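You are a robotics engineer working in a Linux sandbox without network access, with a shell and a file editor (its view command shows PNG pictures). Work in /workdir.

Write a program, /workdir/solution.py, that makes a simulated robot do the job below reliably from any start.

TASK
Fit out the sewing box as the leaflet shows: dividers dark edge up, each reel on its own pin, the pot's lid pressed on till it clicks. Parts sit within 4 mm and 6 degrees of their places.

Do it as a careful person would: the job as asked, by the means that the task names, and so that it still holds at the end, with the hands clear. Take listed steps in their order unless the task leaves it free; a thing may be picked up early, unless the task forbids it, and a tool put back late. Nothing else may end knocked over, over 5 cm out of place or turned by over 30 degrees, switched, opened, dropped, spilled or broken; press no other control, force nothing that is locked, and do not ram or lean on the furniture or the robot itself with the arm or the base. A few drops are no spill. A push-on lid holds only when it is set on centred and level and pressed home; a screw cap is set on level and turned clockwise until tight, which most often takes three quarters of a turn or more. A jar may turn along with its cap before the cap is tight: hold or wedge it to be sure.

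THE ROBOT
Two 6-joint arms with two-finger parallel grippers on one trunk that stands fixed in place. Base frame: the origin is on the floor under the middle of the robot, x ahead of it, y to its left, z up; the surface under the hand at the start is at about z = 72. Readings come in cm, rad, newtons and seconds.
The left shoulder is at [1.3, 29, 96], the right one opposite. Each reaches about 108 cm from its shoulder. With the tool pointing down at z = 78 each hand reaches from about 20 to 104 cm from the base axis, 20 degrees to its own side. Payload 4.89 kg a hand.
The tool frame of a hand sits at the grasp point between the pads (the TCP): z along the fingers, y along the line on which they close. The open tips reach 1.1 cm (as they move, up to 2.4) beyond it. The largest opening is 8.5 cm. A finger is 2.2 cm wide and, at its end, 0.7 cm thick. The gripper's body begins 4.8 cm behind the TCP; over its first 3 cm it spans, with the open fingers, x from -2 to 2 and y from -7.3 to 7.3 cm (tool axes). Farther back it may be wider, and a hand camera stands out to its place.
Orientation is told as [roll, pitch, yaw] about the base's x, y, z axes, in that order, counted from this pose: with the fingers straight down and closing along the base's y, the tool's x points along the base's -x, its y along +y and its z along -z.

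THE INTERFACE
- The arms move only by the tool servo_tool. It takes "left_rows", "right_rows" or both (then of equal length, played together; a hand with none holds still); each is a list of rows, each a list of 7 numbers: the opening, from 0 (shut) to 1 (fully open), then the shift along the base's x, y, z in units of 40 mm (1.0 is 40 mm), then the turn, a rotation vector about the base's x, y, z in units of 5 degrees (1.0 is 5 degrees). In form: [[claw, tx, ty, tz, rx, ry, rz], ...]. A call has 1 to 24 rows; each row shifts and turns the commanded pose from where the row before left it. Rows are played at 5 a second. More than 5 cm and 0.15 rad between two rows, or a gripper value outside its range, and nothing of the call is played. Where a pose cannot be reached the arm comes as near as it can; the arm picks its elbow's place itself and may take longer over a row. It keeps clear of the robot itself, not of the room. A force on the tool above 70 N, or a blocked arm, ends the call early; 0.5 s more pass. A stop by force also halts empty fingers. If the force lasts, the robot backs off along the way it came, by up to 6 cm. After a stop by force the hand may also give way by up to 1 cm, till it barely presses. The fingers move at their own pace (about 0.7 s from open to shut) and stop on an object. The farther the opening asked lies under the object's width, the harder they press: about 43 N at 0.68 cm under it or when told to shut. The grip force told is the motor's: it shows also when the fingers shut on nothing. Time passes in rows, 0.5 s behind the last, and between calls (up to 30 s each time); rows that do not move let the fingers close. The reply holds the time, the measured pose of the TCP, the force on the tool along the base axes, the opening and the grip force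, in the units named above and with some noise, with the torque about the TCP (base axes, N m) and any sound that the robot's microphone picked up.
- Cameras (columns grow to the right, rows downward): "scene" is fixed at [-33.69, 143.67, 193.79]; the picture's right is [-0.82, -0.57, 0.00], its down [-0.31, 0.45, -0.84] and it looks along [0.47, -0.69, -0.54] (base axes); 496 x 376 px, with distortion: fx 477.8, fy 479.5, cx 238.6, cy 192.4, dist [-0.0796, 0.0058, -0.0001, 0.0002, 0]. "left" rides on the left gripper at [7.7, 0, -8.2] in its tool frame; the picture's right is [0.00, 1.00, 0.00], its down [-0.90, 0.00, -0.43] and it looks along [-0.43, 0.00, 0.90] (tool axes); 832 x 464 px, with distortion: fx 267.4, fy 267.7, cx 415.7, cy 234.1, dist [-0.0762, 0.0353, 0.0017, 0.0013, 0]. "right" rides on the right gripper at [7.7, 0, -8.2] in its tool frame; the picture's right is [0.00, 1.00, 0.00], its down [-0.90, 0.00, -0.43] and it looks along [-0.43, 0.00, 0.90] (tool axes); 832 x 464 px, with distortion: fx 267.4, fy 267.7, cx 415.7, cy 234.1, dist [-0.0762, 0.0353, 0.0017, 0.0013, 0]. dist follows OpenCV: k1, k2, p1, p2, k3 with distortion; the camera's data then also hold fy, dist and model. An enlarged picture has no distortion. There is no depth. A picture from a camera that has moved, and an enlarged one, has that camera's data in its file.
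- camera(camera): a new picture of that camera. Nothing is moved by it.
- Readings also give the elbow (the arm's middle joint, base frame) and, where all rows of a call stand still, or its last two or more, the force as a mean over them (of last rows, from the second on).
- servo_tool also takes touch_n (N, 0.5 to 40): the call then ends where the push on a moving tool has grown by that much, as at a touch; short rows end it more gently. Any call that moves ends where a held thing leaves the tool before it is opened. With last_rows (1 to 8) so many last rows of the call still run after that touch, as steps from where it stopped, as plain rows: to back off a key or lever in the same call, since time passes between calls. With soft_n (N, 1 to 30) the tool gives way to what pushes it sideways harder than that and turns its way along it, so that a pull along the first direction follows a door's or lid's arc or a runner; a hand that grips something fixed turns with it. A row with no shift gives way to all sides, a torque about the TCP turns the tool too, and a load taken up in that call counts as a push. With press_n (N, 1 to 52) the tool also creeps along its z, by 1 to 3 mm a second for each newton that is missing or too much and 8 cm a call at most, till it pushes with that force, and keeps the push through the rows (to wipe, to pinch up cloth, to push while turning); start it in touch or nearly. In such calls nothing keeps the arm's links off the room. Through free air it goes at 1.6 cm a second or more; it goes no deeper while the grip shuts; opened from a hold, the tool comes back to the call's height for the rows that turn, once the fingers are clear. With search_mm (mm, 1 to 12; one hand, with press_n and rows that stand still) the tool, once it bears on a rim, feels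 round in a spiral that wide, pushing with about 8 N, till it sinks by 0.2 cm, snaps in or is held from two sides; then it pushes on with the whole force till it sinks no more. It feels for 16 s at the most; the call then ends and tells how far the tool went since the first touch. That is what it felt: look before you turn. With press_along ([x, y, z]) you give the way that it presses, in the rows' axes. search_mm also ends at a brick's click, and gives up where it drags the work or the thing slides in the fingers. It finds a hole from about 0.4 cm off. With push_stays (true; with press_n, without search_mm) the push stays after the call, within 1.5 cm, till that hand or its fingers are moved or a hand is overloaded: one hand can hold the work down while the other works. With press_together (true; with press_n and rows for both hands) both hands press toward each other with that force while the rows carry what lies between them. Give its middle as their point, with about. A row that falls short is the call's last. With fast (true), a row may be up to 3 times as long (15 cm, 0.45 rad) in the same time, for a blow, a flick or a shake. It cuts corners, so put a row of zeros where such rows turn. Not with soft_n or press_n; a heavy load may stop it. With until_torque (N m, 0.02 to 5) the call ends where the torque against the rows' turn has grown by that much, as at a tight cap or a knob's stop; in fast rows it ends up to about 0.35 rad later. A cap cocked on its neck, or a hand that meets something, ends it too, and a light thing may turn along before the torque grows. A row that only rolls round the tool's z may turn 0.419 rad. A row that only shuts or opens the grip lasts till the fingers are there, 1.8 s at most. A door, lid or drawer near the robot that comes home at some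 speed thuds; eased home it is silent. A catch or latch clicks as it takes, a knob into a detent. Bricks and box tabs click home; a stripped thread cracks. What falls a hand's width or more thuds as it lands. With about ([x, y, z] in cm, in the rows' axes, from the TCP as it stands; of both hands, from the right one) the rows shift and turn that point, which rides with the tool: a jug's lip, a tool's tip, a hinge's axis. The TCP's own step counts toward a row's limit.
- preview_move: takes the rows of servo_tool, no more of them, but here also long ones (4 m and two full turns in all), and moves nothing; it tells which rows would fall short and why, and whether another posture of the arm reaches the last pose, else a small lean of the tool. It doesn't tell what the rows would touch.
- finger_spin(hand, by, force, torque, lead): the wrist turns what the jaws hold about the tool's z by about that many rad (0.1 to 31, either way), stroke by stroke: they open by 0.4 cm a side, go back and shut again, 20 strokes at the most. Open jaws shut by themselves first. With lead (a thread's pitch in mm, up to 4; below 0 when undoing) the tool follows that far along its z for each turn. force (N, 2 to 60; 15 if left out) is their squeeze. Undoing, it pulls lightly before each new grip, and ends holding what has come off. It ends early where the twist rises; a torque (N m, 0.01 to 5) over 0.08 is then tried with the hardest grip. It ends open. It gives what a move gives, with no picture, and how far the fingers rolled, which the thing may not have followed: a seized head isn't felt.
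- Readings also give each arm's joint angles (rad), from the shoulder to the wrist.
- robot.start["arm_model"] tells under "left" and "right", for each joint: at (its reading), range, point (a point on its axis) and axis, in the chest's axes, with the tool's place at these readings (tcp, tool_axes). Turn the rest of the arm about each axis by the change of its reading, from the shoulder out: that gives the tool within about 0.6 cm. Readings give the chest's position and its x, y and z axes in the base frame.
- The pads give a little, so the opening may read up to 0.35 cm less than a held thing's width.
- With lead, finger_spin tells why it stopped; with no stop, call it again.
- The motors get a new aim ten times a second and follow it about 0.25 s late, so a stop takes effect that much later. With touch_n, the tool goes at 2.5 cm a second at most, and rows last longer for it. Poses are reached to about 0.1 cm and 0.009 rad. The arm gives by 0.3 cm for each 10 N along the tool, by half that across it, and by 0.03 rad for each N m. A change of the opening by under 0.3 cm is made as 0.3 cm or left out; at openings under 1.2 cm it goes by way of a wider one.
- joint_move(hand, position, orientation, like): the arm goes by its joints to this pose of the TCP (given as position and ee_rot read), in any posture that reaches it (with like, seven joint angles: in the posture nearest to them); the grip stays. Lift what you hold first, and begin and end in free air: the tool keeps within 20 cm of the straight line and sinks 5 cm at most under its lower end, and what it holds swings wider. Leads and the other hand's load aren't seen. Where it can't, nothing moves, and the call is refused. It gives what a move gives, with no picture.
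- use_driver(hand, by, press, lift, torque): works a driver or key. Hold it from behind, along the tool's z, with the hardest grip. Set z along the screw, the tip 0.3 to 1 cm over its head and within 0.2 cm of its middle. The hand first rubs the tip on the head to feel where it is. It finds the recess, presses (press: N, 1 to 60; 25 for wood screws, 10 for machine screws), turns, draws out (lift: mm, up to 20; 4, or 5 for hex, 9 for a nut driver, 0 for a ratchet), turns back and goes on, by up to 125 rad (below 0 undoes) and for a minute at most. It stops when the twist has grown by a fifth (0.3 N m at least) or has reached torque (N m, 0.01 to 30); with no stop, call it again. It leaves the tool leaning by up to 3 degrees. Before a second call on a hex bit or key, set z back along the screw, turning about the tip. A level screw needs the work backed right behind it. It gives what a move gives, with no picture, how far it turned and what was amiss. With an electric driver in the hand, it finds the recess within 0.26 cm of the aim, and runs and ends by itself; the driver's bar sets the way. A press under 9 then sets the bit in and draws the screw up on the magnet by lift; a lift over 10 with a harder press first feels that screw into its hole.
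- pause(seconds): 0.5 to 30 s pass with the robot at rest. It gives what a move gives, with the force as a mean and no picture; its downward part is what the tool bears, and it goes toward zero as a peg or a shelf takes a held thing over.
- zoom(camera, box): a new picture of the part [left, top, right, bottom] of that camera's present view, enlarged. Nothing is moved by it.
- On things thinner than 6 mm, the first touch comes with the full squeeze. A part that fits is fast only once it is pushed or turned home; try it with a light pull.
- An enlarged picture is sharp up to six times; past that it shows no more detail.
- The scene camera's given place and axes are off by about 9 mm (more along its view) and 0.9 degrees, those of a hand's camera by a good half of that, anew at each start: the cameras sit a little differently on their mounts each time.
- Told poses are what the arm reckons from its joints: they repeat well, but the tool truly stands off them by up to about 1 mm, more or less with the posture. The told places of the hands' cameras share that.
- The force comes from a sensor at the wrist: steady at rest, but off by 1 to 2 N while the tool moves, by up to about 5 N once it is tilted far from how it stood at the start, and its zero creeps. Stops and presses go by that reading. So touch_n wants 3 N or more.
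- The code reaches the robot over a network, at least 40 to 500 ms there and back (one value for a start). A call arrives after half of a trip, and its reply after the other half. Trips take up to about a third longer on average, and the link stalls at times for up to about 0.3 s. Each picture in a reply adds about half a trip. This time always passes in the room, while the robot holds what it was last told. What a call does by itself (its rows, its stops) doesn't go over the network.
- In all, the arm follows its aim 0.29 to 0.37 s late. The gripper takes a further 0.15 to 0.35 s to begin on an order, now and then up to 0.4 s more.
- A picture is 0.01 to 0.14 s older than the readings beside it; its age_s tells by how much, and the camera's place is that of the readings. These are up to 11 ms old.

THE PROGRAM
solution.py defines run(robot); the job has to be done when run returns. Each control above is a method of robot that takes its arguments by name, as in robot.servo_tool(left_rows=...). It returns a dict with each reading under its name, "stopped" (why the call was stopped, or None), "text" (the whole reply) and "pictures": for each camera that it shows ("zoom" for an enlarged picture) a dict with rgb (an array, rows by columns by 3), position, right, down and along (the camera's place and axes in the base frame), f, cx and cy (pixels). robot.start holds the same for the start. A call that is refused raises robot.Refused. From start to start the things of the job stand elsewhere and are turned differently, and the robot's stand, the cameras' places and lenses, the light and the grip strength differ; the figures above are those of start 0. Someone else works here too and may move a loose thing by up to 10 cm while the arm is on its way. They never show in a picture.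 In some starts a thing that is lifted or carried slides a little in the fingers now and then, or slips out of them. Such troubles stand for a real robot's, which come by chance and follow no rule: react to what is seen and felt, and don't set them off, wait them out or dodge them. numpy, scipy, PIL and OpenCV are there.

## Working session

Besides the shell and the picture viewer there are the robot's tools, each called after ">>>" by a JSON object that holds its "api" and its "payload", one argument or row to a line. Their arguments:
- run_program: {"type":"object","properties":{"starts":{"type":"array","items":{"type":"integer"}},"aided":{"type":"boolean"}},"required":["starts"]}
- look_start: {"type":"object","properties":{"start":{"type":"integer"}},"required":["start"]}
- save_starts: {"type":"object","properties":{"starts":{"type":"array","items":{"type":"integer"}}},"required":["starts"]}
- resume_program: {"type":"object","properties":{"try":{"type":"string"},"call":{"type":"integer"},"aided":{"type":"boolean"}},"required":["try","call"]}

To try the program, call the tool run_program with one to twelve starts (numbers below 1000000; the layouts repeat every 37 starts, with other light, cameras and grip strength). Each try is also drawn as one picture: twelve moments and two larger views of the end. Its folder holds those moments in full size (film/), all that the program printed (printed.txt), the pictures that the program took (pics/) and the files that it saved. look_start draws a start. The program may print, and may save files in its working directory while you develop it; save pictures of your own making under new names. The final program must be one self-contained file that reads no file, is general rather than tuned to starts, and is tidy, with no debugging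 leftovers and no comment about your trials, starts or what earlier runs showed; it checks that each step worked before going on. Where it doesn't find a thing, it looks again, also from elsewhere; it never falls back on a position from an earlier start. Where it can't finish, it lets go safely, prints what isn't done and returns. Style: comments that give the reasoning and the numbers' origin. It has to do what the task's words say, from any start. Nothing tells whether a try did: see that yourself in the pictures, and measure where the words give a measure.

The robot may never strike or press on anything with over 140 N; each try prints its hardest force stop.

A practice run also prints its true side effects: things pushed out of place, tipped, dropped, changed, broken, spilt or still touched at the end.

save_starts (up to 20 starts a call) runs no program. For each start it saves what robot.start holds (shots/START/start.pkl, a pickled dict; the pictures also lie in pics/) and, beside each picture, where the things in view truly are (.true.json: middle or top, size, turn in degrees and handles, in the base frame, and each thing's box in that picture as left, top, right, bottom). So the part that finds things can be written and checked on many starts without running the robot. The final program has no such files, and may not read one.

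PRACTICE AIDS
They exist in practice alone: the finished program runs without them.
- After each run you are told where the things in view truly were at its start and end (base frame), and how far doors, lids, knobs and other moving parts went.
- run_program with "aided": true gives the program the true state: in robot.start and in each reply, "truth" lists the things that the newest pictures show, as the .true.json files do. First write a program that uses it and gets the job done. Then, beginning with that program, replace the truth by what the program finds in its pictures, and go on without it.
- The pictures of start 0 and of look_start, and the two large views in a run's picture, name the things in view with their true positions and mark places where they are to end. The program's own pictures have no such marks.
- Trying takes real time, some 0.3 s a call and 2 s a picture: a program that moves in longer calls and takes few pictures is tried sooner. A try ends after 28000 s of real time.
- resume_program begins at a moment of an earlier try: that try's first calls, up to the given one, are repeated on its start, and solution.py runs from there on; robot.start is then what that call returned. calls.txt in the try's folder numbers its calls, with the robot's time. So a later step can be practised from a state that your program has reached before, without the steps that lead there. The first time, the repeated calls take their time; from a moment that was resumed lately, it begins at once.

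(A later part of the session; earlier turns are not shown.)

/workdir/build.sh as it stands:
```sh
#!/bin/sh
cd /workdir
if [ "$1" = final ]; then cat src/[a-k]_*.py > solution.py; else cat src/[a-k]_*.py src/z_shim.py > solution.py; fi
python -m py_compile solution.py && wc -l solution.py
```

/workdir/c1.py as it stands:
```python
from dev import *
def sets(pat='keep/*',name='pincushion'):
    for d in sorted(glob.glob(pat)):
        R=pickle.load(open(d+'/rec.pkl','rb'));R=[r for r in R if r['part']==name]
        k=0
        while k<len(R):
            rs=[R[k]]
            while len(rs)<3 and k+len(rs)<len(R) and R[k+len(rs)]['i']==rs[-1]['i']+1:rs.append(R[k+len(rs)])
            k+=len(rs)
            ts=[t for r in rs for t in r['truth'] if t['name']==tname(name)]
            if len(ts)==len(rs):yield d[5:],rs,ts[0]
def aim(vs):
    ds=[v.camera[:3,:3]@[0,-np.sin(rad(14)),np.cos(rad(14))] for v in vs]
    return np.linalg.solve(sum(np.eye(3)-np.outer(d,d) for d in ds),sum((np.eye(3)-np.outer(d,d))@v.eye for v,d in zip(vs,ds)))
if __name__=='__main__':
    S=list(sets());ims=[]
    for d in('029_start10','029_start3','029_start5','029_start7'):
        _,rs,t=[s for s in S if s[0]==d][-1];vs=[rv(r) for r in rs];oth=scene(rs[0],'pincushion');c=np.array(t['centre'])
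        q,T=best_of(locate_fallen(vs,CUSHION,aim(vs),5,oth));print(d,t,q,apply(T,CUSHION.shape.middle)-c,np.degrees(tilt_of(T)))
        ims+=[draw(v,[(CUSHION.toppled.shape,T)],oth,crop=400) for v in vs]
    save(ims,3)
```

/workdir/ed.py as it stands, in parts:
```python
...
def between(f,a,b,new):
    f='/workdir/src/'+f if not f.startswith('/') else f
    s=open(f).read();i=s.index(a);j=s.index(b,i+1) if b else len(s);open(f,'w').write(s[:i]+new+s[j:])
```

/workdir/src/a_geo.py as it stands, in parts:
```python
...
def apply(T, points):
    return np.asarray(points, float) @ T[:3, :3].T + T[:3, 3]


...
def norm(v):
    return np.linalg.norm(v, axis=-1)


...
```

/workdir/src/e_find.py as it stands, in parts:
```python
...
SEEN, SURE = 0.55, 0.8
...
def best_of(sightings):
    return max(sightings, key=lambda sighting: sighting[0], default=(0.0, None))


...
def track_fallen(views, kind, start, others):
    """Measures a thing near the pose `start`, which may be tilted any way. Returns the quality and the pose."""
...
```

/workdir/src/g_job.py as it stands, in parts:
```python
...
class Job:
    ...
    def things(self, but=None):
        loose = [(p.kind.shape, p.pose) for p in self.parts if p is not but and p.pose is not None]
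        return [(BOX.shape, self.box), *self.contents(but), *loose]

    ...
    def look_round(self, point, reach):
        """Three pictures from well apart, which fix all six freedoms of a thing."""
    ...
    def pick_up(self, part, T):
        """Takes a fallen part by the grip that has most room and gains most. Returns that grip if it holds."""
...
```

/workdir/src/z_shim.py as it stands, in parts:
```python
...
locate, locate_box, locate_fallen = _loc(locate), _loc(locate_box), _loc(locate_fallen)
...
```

```bash
cd /workdir && cat src/e_find.py; cat c2.py
```

```text
# --------------------------------------------------------------------------- finding things

# Hue range in degrees and least saturation, after the colour cast has been taken out.
# Colours that are close to the table's also have a greatest saturation and a least brightness.
COLOURS = {
    "red": (-5, 12, 0.4), "red thread": (-8, 12, 0.45),
    "orange": (20, 39, 0.5), "orange thread": (14, 28, 0.6),
    "yellow": (43, 62, 0.35), "yellow thread": (35, 55, 0.55),
    "green": (85, 150, 0.2), "green thread": (70, 150, 0.3),
    "blue": (190, 235, 0.2), "blue thread": (190, 235, 0.15),
    "purple": (255, 325, 0.15), "purple thread": (255, 350, 0.15),
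    "pink": (-28, -4, 0.25), "brass": (38, 56, 0.48), "dark wood": (0, 25, 0.12), "felt": (65, 150, 0.12),
    "blue button": (195, 260, 0.08), "dull brass": (28, 52, 0.63), "wood": (22, 46, 0.22),
    "lit orange thread": (20, 33, 0.68, 1, 140), "pale wood": (32, 46, 0.22, 0.42, 140),
}
TABLE_TINT = np.array([1.0, 0.79, 0.52])  # the oak top, which serves as the grey card
# A part in plain sight scores 0.7 to 1; clutter seldom reaches 0.5.
SEEN, SURE = 0.55, 0.8


def colour_match(image, colour):
    """0 to 1 for each pixel; the borders of a class are soft, 5 degrees and 0.1 wide."""
    def within(low, high, least, most=1, darkest=25):
        hues = np.clip(1 - (abs(wrap(hue - (low + high) / 2, 360)) - (high - low) / 2) / 5, 0, 1)
        return hues * np.clip(1 + np.minimum(saturation - least, most - saturation) / 0.1, 0, 1) * (value > darkest)

    hue, saturation, value = cv2.split(cv2.cvtColor(image, cv2.COLOR_RGB2HSV))
    return within(*COLOURS[colour])


def paint_match(views, kind, T, others):
    """0 to 1: whether the thing's colours are where they should be."""
    scores = []
    for colour, points, share in kind.paint:
        found = np.vstack([view.colours(apply(T, points), [(kind.opaque or kind.shape, T), *others]) for view in views])
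        if len(found) > 2:
            scores.append(min(1, colour_match(found[None], colour).mean() / share))
    return (np.mean(scores) + min(scores)) / 2 if scores else 0.0


def scan(view, kind, rest, reach):
    """Yields the likeliest poses within `reach` of the pose `rest`, at any turn about the vertical.

    The picture is redrawn as seen from above, at the height of the thing's top. There the top's
    outline and colours are the same everywhere, so all places can be scored at once.
    """
    shape, middle = kind.shape, apply(rest, kind.shape.middle)
    above = middle + 100 * UP
    points, tangents, weights, _ = shape.outline(rest, above)
    seen = ~shape.hides(rest, above, points)
    middle[2] = np.percentile(points[seen, 2], 70)
    seen = np.flatnonzero(seen & (abs(points[:, 2] - middle[2]) < 0.7))
    seen = seen[::1 + len(seen) // 160 * 2]
    paint = [(colour, apply(rest, p), share) for colour, p, share in kind.paint]
    paint = [(colour, p[~shape.hides(rest, above, p)], share) for colour, p, share in paint]
    paint = [entry for entry in paint if len(entry[1]) > 2]

    cell = max(0.1, shape.radius / 60, reach / 150)
    inner, border = int(reach / cell), int(1.5 * shape.radius / cell) + 2
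    side = 2 * inner + 1
    steps = np.arange(-inner - border, inner + border + 1) * cell
    ground = np.stack([*np.meshgrid(middle[0] + steps, middle[1] + steps), np.zeros((len(steps),) * 2)], axis=-1)
    soft = cv2.GaussianBlur(view.image, (0, 0), 0.4 * cell * view.focal / norm(middle - view.eye))

    def from_above(height):
        pixels = view.project(ground + height * UP)
        return view.sample(np.clip(pixels, 0, view.size), soft), ((pixels > 2) & (pixels < view.size - 3)).all(axis=2)

    plan, inside = from_above(middle[2])
    slopes = slopes_of(plan, 0.6)
    edges = [cv2.dilate(edge_merit(slopes, np.float32([np.cos(a), np.sin(a)])) * inside, np.ones((3, 3)))
             for a in np.arange(12) * np.pi / 12]
    colours = {}
    for colour, spots, _ in paint:
        plan, inside = from_above(spots[:, 2].mean())
        colours[colour] = np.float32(colour_match(plan, colour) * inside)

    def gather(maps, spots, weights, turn):
        total = np.zeros((side, side), np.float32)
        offsets = np.rint(apply(turn, spots - middle)[:, :2] / cell).astype(int) + border
        for values, (x, y), weight in zip(maps, offsets, weights / weights.sum()):
            cv2.scaleAdd(values[y:y + side, x:x + side], weight, total, total)
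        return total

    period = kind.period if rest[2, 2] > 0.9 else 2 * np.pi
    best, best_turn = np.zeros((side, side), np.float32), np.zeros((side, side))
    for angle in np.arange(0, period + 1e-6, 2 * cell / shape.radius):
        turn = pose(turn=UP * angle)
        bins = np.rint((np.arctan2(tangents[seen, 1], tangents[seen, 0]) + angle) * 12 / np.pi).astype(int) % 12
        score = gather([edges[k] for k in bins], points[seen], weights[seen], turn)
        for colour, spots, share in paint:
            score *= 0.3 + 0.7 * np.minimum(gather(itertools.repeat(colours[colour]), spots, np.ones(len(spots)), turn) / share, 1)
        best_turn[score > best] = angle
        best = np.maximum(best, score)
    for _ in range(60):
        y, x = np.unravel_index(best.argmax(), best.shape)
        if best[y, x] < 0.1:
            return
        cv2.circle(best, (int(x), int(y)), int(max(1.2, shape.radius / 5) / cell), 0, -1)
        yield shifted(turned(rest, middle, UP * best_turn[y, x]), ((x - inner) * cell, (y - inner) * cell, 0))


def track(views, kind, T, others, reach=0.6, depth=0.0):
    """Measures a thing that rests within `reach` of pose T, and within `depth` of it along the sight line.

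    Returns how well it was recognised (0 to 1) and its pose.
    """
    shape = kind.shape
    middle = apply(T, shape.middle)
    ray = (views[0].eye - middle) / norm(views[0].eye - middle)
    turns = (0, -1, 1, -2, 2) if kind.period or abs(T[2, 2]) < 0.9 else (0,)
    starts = [turned(T, middle, UP * k * 0.15 / shape.radius) for k in turns]
    T = slide(views, shape, starts, grid((reach, reach, depth / 2), 0.12, [(1, 0, 0), (0, 1, 0), 2 * ray]), others)
    vertical = abs(T[2, :3])
    T, share = fit(views, shape, T, np.r_[0.3 - vertical * (0 if depth else 0.25), 0.002 + 0.05 * vertical], others)
    return share * paint_match(views, kind, T, others), T


def locate(views, kind, rest, reach, heights, others, count):
    """All sightings of a kind standing near the pose `rest` at one of the heights, as (quality, pose).

    A candidate from one picture has to suit the other pictures too. That tells its height,
    and rules out the parts that are only printed on the leaflet.
    """
    found = []
    for view in views:
        fresh = (T for T in scan(view, kind, rest, reach)
                 if not overlap(kind.shape, T, [*others, *((kind.shape, X) for quality, X in found if quality > SURE)]))
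        for T in itertools.islice(fresh, count):
            ray = apply(T, UP * kind.height) - view.eye
            found += [track(views, kind, shifted(T, ray * (z - T[2, 3]) / ray[2]), others, 0.4) for z in heights]
    return found


def locate_box(view, kind, rest, reach, others, depth):
    """Sightings of the box. From above it is the same both ways round but for its pins, so both are tried."""
    return [track([view], kind, T @ pose(turn=UP * turn), others, 0.5, depth)
            for T in itertools.islice(scan(view, kind, rest, reach), 2) for turn in (0, np.pi)]


def best_of(sightings):
    return max(sightings, key=lambda sighting: sighting[0], default=(0.0, None))


def colour_spots(views, colour, point, reach, others):
    """Yields the places round `point` at which the pictures agree on a small patch of this colour."""
    places = point + grid((reach, reach, 3), 0.5, np.eye(3))
    score = np.ones(len(places))
    for view in views:
        match, cm = np.float32(colour_match(view.image, colour)), view.focal / view.local(point)[2]
        for shape, T in others:
            if shape.radius < 5 and view.frames(apply(T, shape.corners)).any():
                cv2.fillConvexPoly(match, cv2.convexHull(np.int32(view.project(apply(T, shape.corners)))), 0)
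        patch = cv2.GaussianBlur(match, (0, 0), 0.7 * cm) - 0.9 * cv2.GaussianBlur(match, (0, 0), 3 * cm)
        x, y = np.clip(view.project(places), 0, view.size - 1).astype(int).T
        score *= 0.03 + np.maximum(patch[y, x], 0) * view.frames(places)
    for _ in range(12):
        spot = places[score.argmax()]
        score[norm(places - spot) < 2.5] = 0
        for view in views:  # places on the same sight line owe their score to the same patch
            score[norm(np.cross(places - spot, unit(spot - view.eye))) < 3] *= 0.3
        if all(shape.depth(apply(inverse(T), spot)) < 0 for shape, T in others):
            yield spot


def tumbled_guesses(views, kind, point, reach, others):
    """A small part is tried in all attitudes where its colour is. Yields a shape, its poses and shifts for them."""
    look = kind.toppled or kind
    colour, points, _ = look.paint[0]
    step = rad(26 if kind.period else 16)
    attitudes = [pose(turn=UP * yaw) @ pose(turn=(tilt, 0, 0)) @ pose(turn=UP * spin) @ pose(-points.mean(axis=0))
                 for tilt in np.linspace(0, np.pi, 2 * round(np.pi / 2 / step) + 1)
                 for yaw in np.arange(0, 2 * np.pi, step / (np.sin(tilt) + 1e-6))
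                 for spin in np.arange(0, kind.period + 1e-6, step)]
    off_centre = (1.3, 1.3, 0.7) if kind is POT else look.shape.radius / 4
    for spot in itertools.islice(colour_spots(views, colour, point, reach, others), 3 if reach > 5 else 1):
        yield look.shape, [shifted(T, spot) for T in attitudes], grid(off_centre, 0.3, np.diag([1, 1, 2]))


def divider_guesses(views, kind, point, reach, others):
    """A divider is sought flat and on edge in the view from above. That leaves its height and its slope open."""
    for tilt, height in ((90, -1.5), (90, 0.5), (90, -3), (0, -1), (0, 1), (180, -1.5)):
        rest = pose(point + UP * height, (rad(tilt), 0, 0)) @ pose(-kind.shape.middle)
        look = kind.look_at(rest)
        free = (T for T in scan(views[0], look, rest, reach) if overlap(look.shape, T, others) < 0.15)
        for T in itertools.islice(free, 2 if tilt else 4):
            middle, x = apply(T, look.shape.middle), T[:3, 0]
            ray = unit(middle - views[0].eye)
            starts = [turned(turned(T, middle, x * roll), middle, np.cross(x, ray) * slope)
                      for roll in (-0.4, 0, 0.4) for slope in np.linspace(-0.3, 0.3, 13)]
            yield look.shape, starts, grid((0.8, 0.3, 1), 0.25, [x, np.cross(x, ray), 2.5 * ray])


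def bottom_down(views, T):
    """The clear pot's outline is the same both ways. The buttons stay at its bottom, so that end is motley and tends downward."""
    def likelihood(X):
        points = apply(X, BUTTONS * (0.7, 0.7, 0.3))
        return (1 + 0.4 * X[2, 2]) * sum(view.sample(view.project(points)[None])[0].std(axis=0).sum() for view in views)

    return max(T, POT.flipped(T), key=likelihood)


def track_fallen(views, kind, start, others):
    """Measures a thing near the pose `start`, which may be tilted any way. Returns the quality and the pose."""
    slack, found = [1, 1, 1, 0.5, 0.5, 0.5 if kind.period else 0.001], []
    reaches = [reach for reach in (0.9, 0.7, 0.6, 0.5, 0.4, 0.3, 0.2, 0.15, 0.1, 0.07) if reach < 3.5 * kind.blur]
    # The thimble's outline is nearly the same both ways round, so both are tried; its mouth decides.
    for _ in range(2 if kind is THIMBLE else 1):
        look = kind.look_at(start)
        T, share = fit(views, look.shape, start, slack, others, reaches)
        if kind is POT:
            T = bottom_down(views, T)
        possible = overlap(look.shape, T, others) < 0.03 and apply(T, look.shape.corners)[:, 2].min() > TABLE - 0.7
        found.append((share * paint_match(views, look, T, others) * possible, T))
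        start = kind.flipped(T)
    return best_of(found)


def locate_fallen(views, kind, point, reach, others):
    """Sightings of a part that lies anyhow within `reach` of `point`."""
    found = []
    for shape, starts, shifts in (divider_guesses if kind in DIVIDERS else tumbled_guesses)(views, kind, point, reach, others):
        found += [track_fallen(views, kind, T, others) for T in slide_each(views, shape, starts, shifts, blur=kind.blur)[:6]]
        if best_of(found)[0] > SURE:
            break
    return found


def fit_held(view, kind, T, squared):
    """Measures a part in the fingers. It can slide along the pads, and swing about the line on which they close."""
    shape, y = kind.shape, view.tool[:3, 1]
    x = np.cross(y, UP)
    # A divider is seen edge-on, which tells nothing of its height.
    drop = 0 if squared or kind in DIVIDERS else 1.2
    slack = [0.06, 0.1, 0.005 + drop / 3, 0.003, 0.001 if squared else 0.003, 0.01]
    shifts = grid((0.11, 0.16, drop), 0.05, [x, y, UP])
    best, share = fit([view], shape, slide([view], shape, [T], shifts[shifts[:, 2] < 0.6]), slack)
    T = shifted(T, y * (y @ (best - T)[:3, 3]))
    pads = apply(view.tool, UP * (tip_reach(kind.width) - 0.8))
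    # Its weight pulls it straight down; any other move has to suit the picture clearly better.
    for swings, gain in (([0], 0.06), (range(-10, 11), 0.2))[:1 if squared else 2]:
        starts = [turned(T, pads, y * k * 0.13 / shape.radius) for k in swings]
        moved = fit([view], shape, slide([view], shape, starts, grid((1.2, drop), 0.07, [x, UP])), slack)
        if moved[1] > share + gain:
            best, share = moved
    return best, share
from c1 import *
from multiprocessing import Pool
NAME=sys.argv[1] if len(sys.argv)>1 else 'pincushion'
def one(s):
    cv2.setNumThreads(1)
    d,rs,t=s;vs=[rv(r) for r in rs];k=PARTS[NAME].kind;oth=scene(rs[0],NAME);c=np.array(t['centre']);p=aim(vs);wide=norm(p-vs[0].eye)>28
    if abs(p-c)[:2].max()>(15 if wide else 5):return None
    t0=time.process_time();q,T=best_of(locate_fallen(vs,k,p,16 if wide else 5,oth))
    if T is None:return f'{d} none'
    return '%s %d %s tilt %d/%d q %.2f err %.1f %ds'%(d,rs[0]['i'],'W' if wide else 'c',t['tilt'],np.degrees(tilt_of(T)),q,norm(apply(T,k.shape.middle)-c),time.process_time()-t0)
S=[];seen={}
for s in sets(name=NAME):
    key=(s[0],tuple(s[2]['centre']));seen[key]=seen.get(key,0)+1
    if seen[key]<=4:S.append(s)
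with Pool(2) as P:
    for x in P.imap(one,S):
        if x:print(x,flush=True)
```

```bash
cd /workdir && cat src/f_hand.py; cat sm.sh; cat sv.sh
```

```text
# --------------------------------------------------------------------------- an arm

OPEN = 8.52  # the opening that a gripper value of 1 gives
CLEAR = 7.5  # over the table nothing stands higher than the pincushion in the box, 6.6 cm
HOVER = CLEAR + 2.5  # the tool's height at which its fingertips clear that
STILL = (np.zeros(3), np.zeros(3))


class Trouble(Exception):
    """A step did not work out. The caller looks at what there is and tries anew."""


class Hand:
    """One arm with its gripper and its camera. `T` is the tool's measured pose."""

    def __init__(self, robot, name):
        self.robot, self.name = robot, name
        model = robot.start["arm_model"][name]
        points, axes = np.array(model["point"]), np.array(model["axis"])
        self.base = points[0] + robot.start["chest position"]
        self.span = norm(np.cross(points[[3, 4]] - points[[1, 3]], axes[1])).sum()
        self.offset = (points[5] - points[0]) @ axes[1]
        self.knuckle = abs((points[6] - points[5]) @ axes[5])
        self.length = abs((model["tcp"] - points[5]) @ axes[6])
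        self.asked, self.gripping, self.sounds = OPEN, False, []
        self.read(robot.start)
        self.lens = robot.start["pictures"][name]
        self.mount = inverse(self.T) @ told_camera(self.lens)
        # These are found by Job.calibrate.
        self.correction, self.gains, self.table, self.calibrated = np.eye(4), np.ones(3), TABLE, False

    def read(self, reply):
        self.T = pose(reply[self.name + "_position"])
        self.T[:3, :3] = Rotation.from_euler("xyz", reply[self.name + "_ee_rot"]).as_matrix() @ np.diag([-1, 1, -1])
        self.opening = reply[self.name + "_opening"]
        self.force = np.array(reply[self.name + "_wrist_force"])
        self.torque = np.array(reply[self.name + "_wrist_torque"])
        self.sounds += [text for text in reply["text"].splitlines() if text.startswith("heard")]
        return reply["stopped"]

    def bearing(self, T):
        """The direction of the upright plane in which the arm bends, and the wrist as seen from the base."""
        wrist = T[:3, 3] - self.length * T[:3, 2] - self.base
        return np.arctan2(wrist[1], wrist[0]) - np.arcsin(np.clip(self.offset / norm(wrist[:2]), -1, 1)), wrist

    def roll(self, T):
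        return wrap(heading_of(T) - self.bearing(T)[0])

    def reaches(self, T, slack=0):
        """Whether the posture is an easy one. In passing it may come nearer to the limits, with a `slack` of 1."""
        bearing, wrist = self.bearing(T)
        side = np.array([-np.sin(bearing), np.cos(bearing), 0])
        forearm_end = wrist - self.offset * side - self.knuckle * unit(np.cross(T[:3, 2], side))
        return (14 - slack < norm(forearm_end) < self.span - 1.5 + slack  # the elbow is neither folded nor straight
                and (self.base + forearm_end)[2] > self.table + 10 - slack  # the wrist, 6 cm in radius, is off the table
                and (T @ self.mount)[2, 3] > self.table + 2  # so is the camera, which hangs under a tool that leans forward
                and abs(self.roll(T)) < 2.7 + 0.15 * slack  # its stops are at 3.05 rad
                and -np.sign(self.offset) * side @ T[:3, 2] < np.sin(rad(40 + 8 * slack)))  # open fingers stay off the forearm

    def clash(self, T, opening, obstacles):
        """How deep the gripper, with 1.5 mm to spare, or the camera, 2 cm in radius, would cut into the obstacles."""
        points = apply(inverse(T), obstacles)
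        return np.r_[0, gripper_shape(round(opening, 1)).depth(points) + 0.15, 2 - norm(points - self.mount[:3, 3])].max()

    @property
    def rest(self):
        """Out to its own side, clear of the other arm and higher than the leaflet (27 cm)."""
        return tool_pose((self.base[0] + 40, self.base[1] + 8 * np.sign(self.base[1]), self.table + 36), 0)

    def ascent(self, height):
        """A way up to this height over the table: straight at first, then drawn in as far as the reach wants."""
        clear, top = (at_height(self.T, max(self.T[2, 3], self.table + z)) for z in (HOVER, height))
        for _ in range(20):
            if not self.reaches(top):
                top = shifted(top, 0.05 * (self.rest - top)[:3, 3] * (1, 1, 0))
        return clear, top

    def park(self):
        self.go(*self.ascent(self.rest[2, 3] - self.table), self.rest, pace=4)

    def rows(self, steps):
        """(shift, turn) steps in the servo tool's units of 4 cm and 5 degrees."""
        claw = min(max(self.asked / OPEN, 0), 1)
        return {self.name + "_rows": [[float(x) for x in (claw, *(shift / 4), *(np.degrees(turn) / 5))] for shift, turn in steps]}

    def play(self, steps, **options):
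        """Plays the steps, 24 to a call. Returns why it stopped early."""
        for k in range(0, len(steps), 24):
            stopped = self.read(self.robot.servo_tool(**self.rows(steps[k:k + 24]), **options))
            if stopped and self.gripping and "left the tool" in stopped:
                self.gripping = False
                raise Trouble("it slipped out of the fingers")
            if stopped:
                return stopped
        return None

    def stages(self, goals, pace):
        """Poses along straight lines, `pace` cm apart; the tool rolls the way round that avoids the wrist's stops."""
        for A, B in zip([self.T, *goals], goals):
            first, last = (self.bearing(T)[0] + self.roll(T) for T in (A, B))
            a, b = (inverse(pose(T[:3, 3], UP * heading)) @ T for T, heading in ((A, first), (B, last)))
            shift, tilt = (B - A)[:3, 3], turn_between(a, b)
            n = int(max(norm(shift) / pace, np.hypot(last - first, norm(tilt)) / min(pace / 15, 0.08 + pace / 70))) + 1
            for t in np.arange(1, n + 1) / n:
                yield pose(A[:3, 3] + t * shift, UP * (first + t * (last - first))) @ pose(turn=t * tilt) @ a

    def path(self, goals, pace):
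        poses = [self.T, *self.stages(goals, pace)]
        return [((B - A)[:3, 3], turn_between(A, B)) for A, B in zip(poses, poses[1:])]

    def can_go(self, *goals):
        """Also asks the robot, which knows where the arm would meet its own body."""
        if not (self.reaches(goals[-1]) and all(self.reaches(T, slack=1) for T in self.stages(goals, 5))):
            return False
        steps = next(steps for steps in (self.path(goals, pace) for pace in (15, 40, 400)) if len(steps) <= 24)
        try:
            return "would fall short" not in self.robot.preview_move(**self.rows(steps))["text"]
        except self.robot.Refused:
            return False

    def go(self, *goals, pace=3.0, tolerance=0.3):
        """Moves through free air and makes sure that it got there."""
        for legs in (goals, goals[-1:]):
            stopped = self.play(self.path(legs, pace) + [STILL])
            if stopped:
                raise Trouble(f"the {self.name} arm was stopped: {stopped}")
            if norm((self.T - goals[-1])[:3, 3]) < tolerance:
                return
        raise Trouble(f"the {self.name} arm did not get to its goal")

    def feel(self, *goals, force=5.0, pace=0.2):
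        """Moves slowly and stops at a touch; returns whether it met something."""
        return self.play(self.path(goals, pace), touch_n=force) is not None

    def settle(self, goal, tolerance=0.035):
        """Works off what friction in the joints leaves over; a gain under 1 keeps that from hunting."""
        for _ in range(6):
            shift, turn = (goal - self.T)[:3, 3], turn_between(self.T, goal)
            if norm(shift[:2]) < tolerance and abs(shift[2]) < 0.08 and abs(turn).max() < 0.007:
                return
            self.play([(0.7 * shift, 0.6 * turn * (abs(turn) > 0.004))])
            tolerance += 0.005

    def jaws(self, width):
        self.asked, self.gripping = width, False
        self.play([STILL, STILL])

    def grip(self, width):
        """Asked for 6 mm less than the width, the fingers press with about 40 N."""
        self.jaws(width - 0.6)
        self.gripping = self.opening > width - 0.35
        if not self.gripping:
            raise Trouble("the fingers shut on nothing")

    def view_pose(self, point, heading, lean, distance):
        """The pose that shows `point` 14 degrees off the camera's axis, where the fingers do not hide it."""
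        T = tool_pose((0, 0, 0), heading, lean)
        sight = distance * np.array([0, -np.sin(rad(14)), np.cos(rad(14))])
        return shifted(T, point - apply(T @ self.mount, sight))

    def look(self, points=None, margin=1.0):
        """A picture, enlarged so that it just holds the points with a margin in cm."""
        size = np.array(self.lens["rgb"].shape[1::-1])
        low, high = np.zeros(2), size
        if points is not None:
            q = apply(inverse(self.T @ self.mount @ self.correction), points)
            scale, centre = self.lens["f"] / np.maximum(q[:, 2:], 1), [self.lens["cx"], self.lens["cy"]]
            low = np.clip(((q[:, :2] - margin) * scale).min(axis=0) + centre, 0, size)
            high = np.clip(((q[:, :2] + margin) * scale).max(axis=0) + centre, 0, size)
        half = size / 2 * np.clip(((high - low) / size).max(), 1 / 6, 1)
        middle = np.clip((low + high) / 2, half, size - half)
        reply = self.robot.zoom(camera=self.name, box=[int(x) for x in (*(middle - half), *(middle + half))])
        picture = reply["pictures"]["zoom"]
        self.T = told_camera(picture) @ inverse(self.mount)
        return View(picture, self.correction, self.gains, self.T, self.opening)
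#!/bin/sh
for r in /workdir/runs/$1*; do echo ${r##*_} $(grep -E "fit_part|line_up|wiggle|recover" $r/log.txt | awk '/fit_part/{printf " %s",substr($4,1,3)} /line_up/{printf "|"} /wiggle/{printf "~"} /recover/{printf "R"}' | tr ' ' '\n' | grep -vE '^...\|$'); done
grep -H '!' /workdir/runs/$1*/log.txt | grep -v 'heard: snap' | sed -E 's/ +/ /g; s/.*runs.[0-9]+_//; s/.log.txt//' | cut -c1-160
#!/bin/sh
for r in /workdir/runs/$1*; do echo "== ${r##*/}"; grep -E "fit_part|! |fallen \(|fallen F|picked|hand_over|lay_down|cpu" $r/log.txt | grep -v 'heard: \(thud\|snap\)' | sed -E 's/ +/ /g; s/\[ /[/g; s/ \]/]/g; s/-?0\. /0 /g; s/([[ -])0\./\1./g; s/^ [0-9]+ //; s/[()'"'"',]//g' | cut -c1-${2:-130}; done
```

```bash
cd /workdir && python - <<'E'
from ed import *
between('src/g_job.py','    def find_fallen(self, part, point):','    def pick_up(self, part, T):','''    def leads(self, part, point):
        """Yields rough poses of a fallen part: where it is thought to be, and then the two best finds of a wide search."""
        kind = part.kind
        if part.pose is not None:
            point = apply(part.pose, kind.shape.middle)
            yield part.pose
        point = np.r_[point[:2], self.hand.table + 3.5]
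        found = locate_fallen(self.look_round(point, 16), kind, point, 16, self.things(part))
        for least in (0.15, 0.4):
            quality, T = best_of(found)
            if quality > least:
                found = [sighting for sighting in found if norm(apply(sighting[1] - T, kind.shape.middle)) > 5]
                yield T

    def find_fallen(self, part, point):
        """Follows up each lead with a close look from all sides. Returns the part's pose, or None."""
        kind, others = part.kind, self.things(part)
        for T in self.leads(part, point):
            middle = apply(T, kind.shape.middle)
            views = self.look_round(middle, kind.shape.radius + 3)
            found = [track_fallen(views, kind, T, others)]
            if found[0][0] < SURE:
                found += locate_fallen(views, kind, middle, 5, others)
            quality, T = best_of(found)
            if quality > SEEN - 0.05:
                return T
        return None

''')
E
cat ed.py; grep -n "def leads" -A 34 src/g_job.py | tail -12; cat mk.sh; cat exp_drop.py; cat src/z_shim.py
```

```text
def sub(f,a,b,n=1):
    f='/workdir/src/'+f if not f.startswith('/') else f
    s=open(f).read();assert s.count(a)>=1,('missing',f,a[:60]);assert n==0 or s.count(a)==n,('many',f,a[:60],s.count(a));open(f,'w').write(s.replace(a,b))
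def between(f,a,b,new):
    f='/workdir/src/'+f if not f.startswith('/') else f
    s=open(f).read();i=s.index(a);j=s.index(b,i+1) if b else len(s);open(f,'w').write(s[:i]+new+s[j:])
#!/bin/sh
cd /workdir; ./build.sh && cat exp_salv.py >> solution.py && echo "$1" >> solution.py

def _work(self):
    self.find_box()
    rng = np.random.default_rng(int(abs(self.hands[0].lens['f'] * 1000 + self.box[0, 3] * 100)))
    for k, part in enumerate(self.parts):
        if part.kind is POT or k in SKIP: continue
        if k in FIT: self.fit_part(part); continue
        self.part = part
        try:
            if k in (0, 4): self.find(part, None)
            if part.pose is None: continue
            self.take(part); hand = self.hand
            high = self.over_seat(part, CLEAR + .5); up = at_height(hand.T, high[2, 3])
            a = hand.path([up], 2.5); steps = hand.path([up, high], 2.5); n = len(steps) - len(a)
            m = len(a) + (int(rng.integers(-1, 2)) if rng.random() < .5 else int(rng.integers(0, n - 2)))
            rows = hand.rows(steps[:m + 5][:24])
            for r in list(rows.values())[0][m:]: r[0] = (part.kind.width + .6) / OPEN
            hand.read(hand.robot.servo_tool(**rows)); self.held = None; hand.jaws(OPEN)
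            point = hand.T[:3, 3] - 2 * steps[-1][0]; point[2] = hand.table + 2
            d = 30
            for turn, lean in ((0, 0), (60, 35), (-60, 35)):
                if self.view_from(point, turn, lean, d): hand.look(point + np.array([(x, y, 0) for x in (-1, 1) for y in (-1, 1)]) @ self.box[:3, :3].T * d * .4, 0)
        except Trouble:
            self.held = None; self.let_go()
Job.work = _work


# ---- DEV SHIM
import sys, pickle, inspect, time as _time
np.set_printoptions(precision=2, suppress=True, linewidth=200)
_REC = []; _LOG = open('log.txt', 'w'); _S = dict(t=0, depth=0, truth=None, calls=0, job=None)
def _log(*a): print('%5.0f c%-4d' % (_S['t'], _S['calls']) + '  ' * _S['depth'], *a, file=_LOG, flush=True)
def _p(T): return '%s%s' % (T[:3, 3].round(2), np.degrees(Rotation.from_matrix(T[:3, :3]).as_euler('xyz')).round(1))
class _Robot:
    def __init__(s, r): s.r = r; s.start = r.start; s.Refused = r.Refused
    def __getattr__(s, n):
        def f(**k):
            _S['calls'] += 1
            r = getattr(s.r, n)(**k); _S['t'] = r.get('time', _S['t']); _S['reply'] = r
            for l in r['text'].splitlines():
                if l.startswith('heard') or 'out of reach' in l: _log('!', l[:200])
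                elif 'fall short' in l: _log('preview', l[:150])
            if r.get('stopped') and 'as much as' not in r['stopped']: _log('! STOP', r['stopped'])
            return r
        return f
def _wrap(cls, name, after=None, before=True):
    f = getattr(cls, name)
    def g(s, *a, **k):
        if before: _log(name, *[x.name for x in a if hasattr(x, 'name')])
        _S['depth'] += before
        try: r = f(s, *a, **k)
        except Trouble as e:
            if not getattr(e, 'told', 0): _log('! TROUBLE', e); e.told = 1
            raise
        finally: _S['depth'] -= before
        if after: after(s, r, *a, **k)
        return r
    setattr(cls, name, g)
def _look(h, v, *a, **k):
    r = _S['reply']; j = _S['job']; part = getattr(j, 'part', None)
    tag = [f.function for f in inspect.stack(0) if f.function not in ('g', '_look', '<listcomp>')][0]
    _REC.append(dict(tag=tag, part=part and part.name, hand=h.name, T=h.T, opening=h.opening, truth=r.get('truth'), corr=h.correction, gains=h.gains, table=h.table, box=j.box, held=j.held, call=_S['calls'],
        parts={p.name: (p.seat, p.pose, p.fitted) for p in j.parts}, pic={k: x for k, x in r['pictures']['zoom'].items() if k != 'rgb'}))
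    _log('look', len(_REC) - 1, tag)
def _state(h):
    j = _S['job']
    return 'F%s M%s op %.2f ' % (h.force, h.torque, h.opening) + (_p(inverse(j.box @ j.part.seat) @ h.T @ j.held) if j.held is not None else 'z %.2f' % (h.T[2, 3] - h.table))
_fit, _track = fit, track
def fit(views, shape, start, *a, **k):
    T, s = _fit(views, shape, start, *a, **k)
    if sys._getframe(1).f_code.co_name != 'track' and 'locate_fallen' not in [sys._getframe(i).f_code.co_name for i in (2, 3)]: _log('fit', 'box' if shape.radius > 13 else 'part', '%.2f' % s, _p(inverse(start) @ T))
    return T, s
def track(views, kind, start, *a, **k):
    q, T = _track(views, kind, start, *a, **k)
    if not any(f.function.startswith('locate') for f in inspect.stack(0)[1:4]): _log('track', 'box' if kind.shape.radius > 13 else 'part', '%.2f' % q, _p(inverse(start) @ T))
    return q, T
def _loc(f):
    def locate(views, kind, *a, **k):
        F = sorted(f(views, kind, *a, **k), key=lambda s: -s[0])
        if F and F[0][0] > .4 or kind.shape.radius > 13: _log('locate', next((p.name for p in _S['job'].parts if p.kind is kind), 'box'), *['%.2f%s' % (q, T[:3, 3].round(1)) for q, T in F[:4] if q > .35])
        return F
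    return locate
locate, locate_box, locate_fallen = _loc(locate), _loc(locate_box), _loc(locate_fallen)
_wrap(Hand, 'look', _look, False)
_wrap(Hand, 'feel', lambda h, r, *a, **k: _log('feel', r, k, _state(h)), False)
_wrap(Hand, 'settle', lambda h, r, *a, **k: _log('settle', _state(h)), False)
_wrap(Hand, 'jaws', lambda h, r, *a, **k: _log('jaws', a, _state(h)), False)
_wrap(Job, 'calibrate', lambda j, r, *a: _log('calibrated', j.hand.name, _p(j.hand.correction), 'box', _p(j.box), j.hand.gains))
_wrap(Job, 'measure_held', lambda j, r, *a, **k: _log('held', _p(j.held), _state(j.hand)), False)
_wrap(Job, 'approach', lambda j, r, *a, **k: _log('plan', j.hand.name, _p(r)), False)
for _n in 'find_box survey take line_up lower lower_lid square_up lower_divider check_seats press_lid recover fit_part inspect salvage lay_down release_at hand_over'.split():
    if hasattr(Job, _n): _wrap(Job, _n)
def _err(part, T):
    ts = [t for t in _S['reply'].get('truth') or [] if part.name.split()[-2 if ' ' in part.name else 0] in t['name'].split()]
    t = min(ts, key=lambda t: norm(t['centre'] - apply(T, part.kind.shape.middle)), default=None)
    return 'tilt %.0f ' % np.degrees(tilt_of(T)) + ('true tilt %s err %s' % (t['tilt'], apply(T, part.kind.shape.middle) - t['centre']) if t else '')
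_wrap(Job, 'find_fallen', lambda j, r, part, *a: _log('fallen', r is not None and (_p(inverse(j.box) @ r), _err(part, r))))
_wrap(Job, 'pick_up', lambda j, r, *a: _log('picked', r and (_p(r.tool), 'w %.2f lean %.0f flat %s cost %.2f' % (r.width, np.degrees(r.lean), r.flat, r.cost))))
_wrap(Job, '__init__', lambda j, r, *a: _S.update(job=j), False)
_run = run
def run(robot):
    t0 = _time.process_time()
    try: _run(_Robot(robot))
    finally: pickle.dump(_REC, open('rec.pkl', 'wb')); _log('cpu', _time.process_time() - t0)Traceback (most recent call last):
  File "<stdin>", line 2, in <module>
  File "/workdir/ed.py", line 6, in between
    s=open(f).read();i=s.index(a);j=s.index(b,i+1) if b else len(s);open(f,'w').write(s[:i]+new+s[j:])
      ~~~~^^^
FileNotFoundError: [Errno 2] No such file or directory: '/workdir/src/src/g_job.py'
```

```bash
cd /workdir && python - <<'E'
from ed import *
between('g_job.py','    def find_fallen(self, part, point):','    def pick_up(self, part, T):','''    def leads(self, part, point):
        """Yields rough poses of a fallen part: where it is thought to be, and then the two best finds of a wide search."""
        kind = part.kind
        if part.pose is not None:
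            point = apply(part.pose, kind.shape.middle)
            yield part.pose
        point = np.r_[point[:2], self.hand.table + 3.5]
        found = locate_fallen(self.look_round(point, 16), kind, point, 16, self.things(part))
        for least in (0.15, 0.4):
            quality, T = best_of(found)
            if quality > least:
                found = [sighting for sighting in found if norm(apply(sighting[1] - T, kind.shape.middle)) > 5]
                yield T

    def find_fallen(self, part, point):
        """Follows up each lead with a close look from all sides. Returns the part's pose, or None."""
        kind, others = part.kind, self.things(part)
        for T in self.leads(part, point):
            middle = apply(T, kind.shape.middle)
            views = self.look_round(middle, kind.shape.radius + 3)
            found = [track_fallen(views, kind, T, others)]
            if found[0][0] < SURE:
                found += locate_fallen(views, kind, middle, 5, others)
            quality, T = best_of(found)
            if quality > SEEN - 0.05:
                return T
        return None

''')
E
cat exp_salv.py; ./build.sh
```

```text
_line_up = Job.line_up; _dropped = set()
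def _drop(self, part):
    k = self.parts.index(part)
    if k in DROP and k not in _dropped:
        _dropped.add(k); hand = self.hand
        rng = np.random.default_rng(int(abs(self.hands[0].lens['f'] * 1000)) + k)
        high = self.over_seat(part, CLEAR + .5); up = at_height(hand.T, high[2, 3])
        a = hand.path([up], 2.5); steps = hand.path([up, high], 2.5); n = len(steps) - len(a)
        m = len(a) + (int(rng.integers(0, 3)) if rng.random() < .6 else int(rng.integers(0, n - 2)))
        rows = hand.rows(steps[:m + 4][:24])
        for r in list(rows.values())[0][m:]: r[0] = (part.kind.width + .6) / OPEN
        hand.read(hand.robot.servo_tool(**rows)); hand.gripping = False
        raise Trouble('DROPPED')
    _line_up(self, part)
Job.line_up = _drop
def _work(self):
    self.find_box()
    for k in DO:
        with suppress(Trouble): (k != 13 or self.pot.fitted is not None) and self.fit_part(self.parts[k])
Job.work = _work
1884 solution.py
```

>>> {"api": "run_program", "payload": {
  "starts": [12,45,55]
}}

```text
start 12: the program ran to its end; ended at 679 s after 408 calls; force stops 0; side effects: none; picture: runs/031_start12/film.png
truly, at the start (base frame, cm): sewing box middle [76.2, 0.9, 74.7], turned -89.0 degrees; long divider middle [76.8, 26.5, 73.9], turned -90.0 degrees; short divider middle [72.4, 26.5, 73.9], turned -90.0 degrees; long divider middle [85.6, 26.5, 73.9], turned -90.0 degrees; short divider middle [81.2, 26.5, 73.9], turned -90.0 degrees; red cotton reel middle [86.0, -30.5, 74.7], turned -90.0 degrees; orange cotton reel middle [79.5, -18.7, 74.7], turned -90.0 degrees; yellow cotton reel middle [86.0, -36.3, 74.7], turned -90.0 degrees; green cotton reel middle [86.0, -18.7, 74.7], turned -90.0 degrees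; blue cotton reel middle [79.5, -24.5, 74.7], turned -90.0 degrees; purple cotton reel middle [86.0, -24.5, 74.7], turned -90.0 degrees; pincushion block middle [72.6, -20.5, 75.3], turned -90.0 degrees; button pot middle [72.6, -29.5, 74.6], turned -90.0 degrees; brass thimble middle [72.4, -36.3, 73.6], turned -90.0 degrees; button pot lid middle [79.3, -33.7, 73.1], turned -90.0 degrees; divider tray middle [79.0, 26.5, 72.8], turned -90.0 degrees
truly, at the end (base frame, cm): sewing box middle [76.0, 1.1, 74.7], turned -89.0 degrees; long divider middle [73.3, 1.0, 74.4], turned -88.0 degrees; short divider middle [75.8, 4.6, 74.4], turned -179.0 degrees; long divider middle [78.7, 1.2, 74.4], turned -88.0 degrees; short divider middle [76.0, -2.4, 74.4], turned -178.0 degrees; red cotton reel middle [81.3, 8.2, 75.2], turned -90.0 degrees; orange cotton reel middle [81.4, 1.2, 75.2], turned -90.0 degrees; yellow cotton reel middle [81.6, -5.8, 75.2], turned -90.0 degrees; green cotton reel middle [75.8, 8.1, 75.2], turned -90.0 degrees; blue cotton reel middle [76.0, 1.1, 75.2], turned -90.0 degrees; purple cotton reel middle [76.3, -5.9, 75.2], turned -90.0 degrees; pincushion block middle [70.4, 7.9, 75.8], turned -88.0 degrees; button pot middle [70.5, 1.0, 75.1], turned -89.0 degrees; brass thimble middle [70.7, -6.0, 76.5], turned -90.0 degrees; button pot lid middle [70.5, 1.0, 76.9], turned -90.0 degrees; muddy handkerchief middle [29.8, -73.2, 76.1], its own corners [[41.7, -65.2, 76.1], [22.4, -61.2, 76.1], [18.3, -80.6, 76.1], [37.6, -84.6, 76.1]], 100% lying open
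The sewing box is fitted out.

start 45: the program ran to its end; ended at 729 s after 409 calls; force stops 0; side effects: none; picture: runs/031_start45/film.png
truly, at the start (base frame, cm): sewing box middle [82.0, -0.5, 74.7], turned -90.0 degrees; long divider middle [81.8, 26.5, 73.9], turned -90.0 degrees; short divider middle [77.4, 26.5, 73.9], turned -90.0 degrees; long divider middle [90.6, 26.5, 73.9], turned -90.0 degrees; short divider middle [86.2, 26.5, 73.9], turned -90.0 degrees; red cotton reel middle [91.0, -30.5, 74.7], turned -90.0 degrees; orange cotton reel middle [84.5, -18.7, 74.7], turned -90.0 degrees; yellow cotton reel middle [91.0, -36.3, 74.7], turned -90.0 degrees; green cotton reel middle [91.0, -18.7, 74.7], turned -90.0 degrees; blue cotton reel middle [84.5, -24.5, 74.7], turned -90.0 degrees; purple cotton reel middle [91.0, -24.5, 74.7], turned -90.0 degrees; pincushion block middle [77.6, -20.5, 75.3], turned -90.0 degrees; button pot middle [77.6, -29.5, 74.6], turned -90.0 degrees; brass thimble middle [77.4, -36.3, 73.6], turned -90.0 degrees; button pot lid middle [84.3, -33.7, 73.1], turned -90.0 degrees; notions tray middle [84.0, -27.5, 72.8], turned -90.0 degrees
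truly, at the end (base frame, cm): sewing box middle [81.8, -0.3, 74.7], turned -90.0 degrees; long divider middle [79.1, -0.3, 74.4], turned -90.0 degrees; short divider middle [81.7, 3.2, 74.4], turned 0.0 degrees; long divider middle [84.5, -0.3, 74.4], turned -90.0 degrees; short divider middle [81.7, -3.8, 74.4], turned -180.0 degrees; red cotton reel middle [87.2, 6.7, 75.2], turned -90.0 degrees; orange cotton reel middle [87.3, -0.3, 75.2], turned -90.0 degrees; yellow cotton reel middle [87.3, -7.3, 75.2], turned -99.0 degrees; green cotton reel middle [81.9, 6.7, 75.2], turned -90.0 degrees; blue cotton reel middle [81.7, -0.2, 75.2], turned -90.0 degrees; purple cotton reel middle [81.9, -7.3, 75.2], turned -90.0 degrees; pincushion block middle [76.4, 6.7, 75.8], turned -90.0 degrees; button pot middle [76.4, -0.4, 75.1], turned -88.0 degrees; brass thimble middle [76.4, -7.3, 76.5], turned -90.0 degrees; button pot lid middle [76.4, -0.4, 76.9], turned -91.0 degrees; muddy handkerchief middle [34.8, -73.2, 76.1], its own corners [[46.7, -65.2, 76.1], [27.4, -61.2, 76.1], [23.3, -80.6, 76.1], [42.6, -84.6, 76.1]], 100% lying open
The sewing box is fitted out.

start 55: the program ran to its end; ended at 819 s after 437 calls; force stops 0; side effects: none; picture: runs/031_start55/film.png
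truly, at the start (base frame, cm): sewing box middle [50.5, -44.2, 74.7], turned -135.0 degrees; long divider middle [69.5, -25.0, 73.9], turned -135.0 degrees; short divider middle [66.4, -21.9, 73.9], turned -135.0 degrees; long divider middle [75.7, -31.2, 73.9], turned -135.0 degrees; short divider middle [72.6, -28.1, 73.9], turned -135.0 degrees; red cotton reel middle [35.7, -71.8, 74.7], turned -135.0 degrees; orange cotton reel middle [39.4, -58.8, 74.7], turned -135.0 degrees; yellow cotton reel middle [31.6, -75.9, 74.7], turned -135.0 degrees; green cotton reel middle [44.0, -63.4, 74.7], turned -135.0 degrees; blue cotton reel middle [35.3, -62.9, 74.7], turned -135.0 degrees; purple cotton reel middle [39.9, -67.5, 74.7], turned -135.0 degrees; pincushion block middle [33.3, -55.2, 75.3], turned -135.0 degrees; button pot middle [26.9, -61.6, 74.6], turned -135.0 degrees; brass thimble middle [22.0, -66.3, 73.6], turned -135.0 degrees; button pot lid middle [28.7, -69.3, 73.1], turned -135.0 degrees; notions tray middle [32.9, -64.7, 72.8], turned -135.0 degrees
truly, at the end (base frame, cm): sewing box middle [50.7, -44.0, 74.7], turned -135.0 degrees; long divider middle [48.8, -42.1, 74.4], turned -135.0 degrees; short divider middle [48.2, -46.4, 74.4], turned 135.0 degrees; long divider middle [52.6, -45.9, 74.4], turned -135.0 degrees; short divider middle [53.1, -41.5, 74.4], turned 135.0 degrees; red cotton reel middle [59.4, -42.9, 75.2], turned -135.0 degrees; orange cotton reel middle [54.6, -47.8, 75.2], turned -146.0 degrees; yellow cotton reel middle [49.6, -52.8, 75.2], turned -135.0 degrees; green cotton reel middle [55.7, -39.1, 75.2], turned -135.0 degrees; blue cotton reel middle [50.7, -44.0, 75.2], turned -135.0 degrees; purple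 cotton reel middle [45.8, -49.0, 75.2], turned -135.0 degrees; pincushion block middle [51.8, -35.2, 75.8], turned -135.0 degrees; button pot middle [46.9, -40.2, 75.1], turned -136.0 degrees; brass thimble middle [41.9, -45.0, 76.5], turned -135.0 degrees; button pot lid middle [46.9, -40.2, 76.9], turned -135.0 degrees; notions tray middle [32.9, -64.7, 72.8], turned -135.0 degrees
right short divider: it slipped out of the fingers
pincushion: it is no longer where it was
The sewing box is fitted out.
```

```bash
cd /workdir && ./sm.sh 031; ./mk.sh "DROP = DO = tuple(range(14))"
```

```text
start12
start45 blu||
start55 rig|R| pinR|
start55: 249 c129 ! STOP stopped in row 6 (right hand): the held thing left the tool; the commanded pose is now the measured one
start55: 249 c129 ! TROUBLE it slipped out of the fingers
start55: 601 c316 ! TROUBLE it is no longer where it was
1884 solution.py
```

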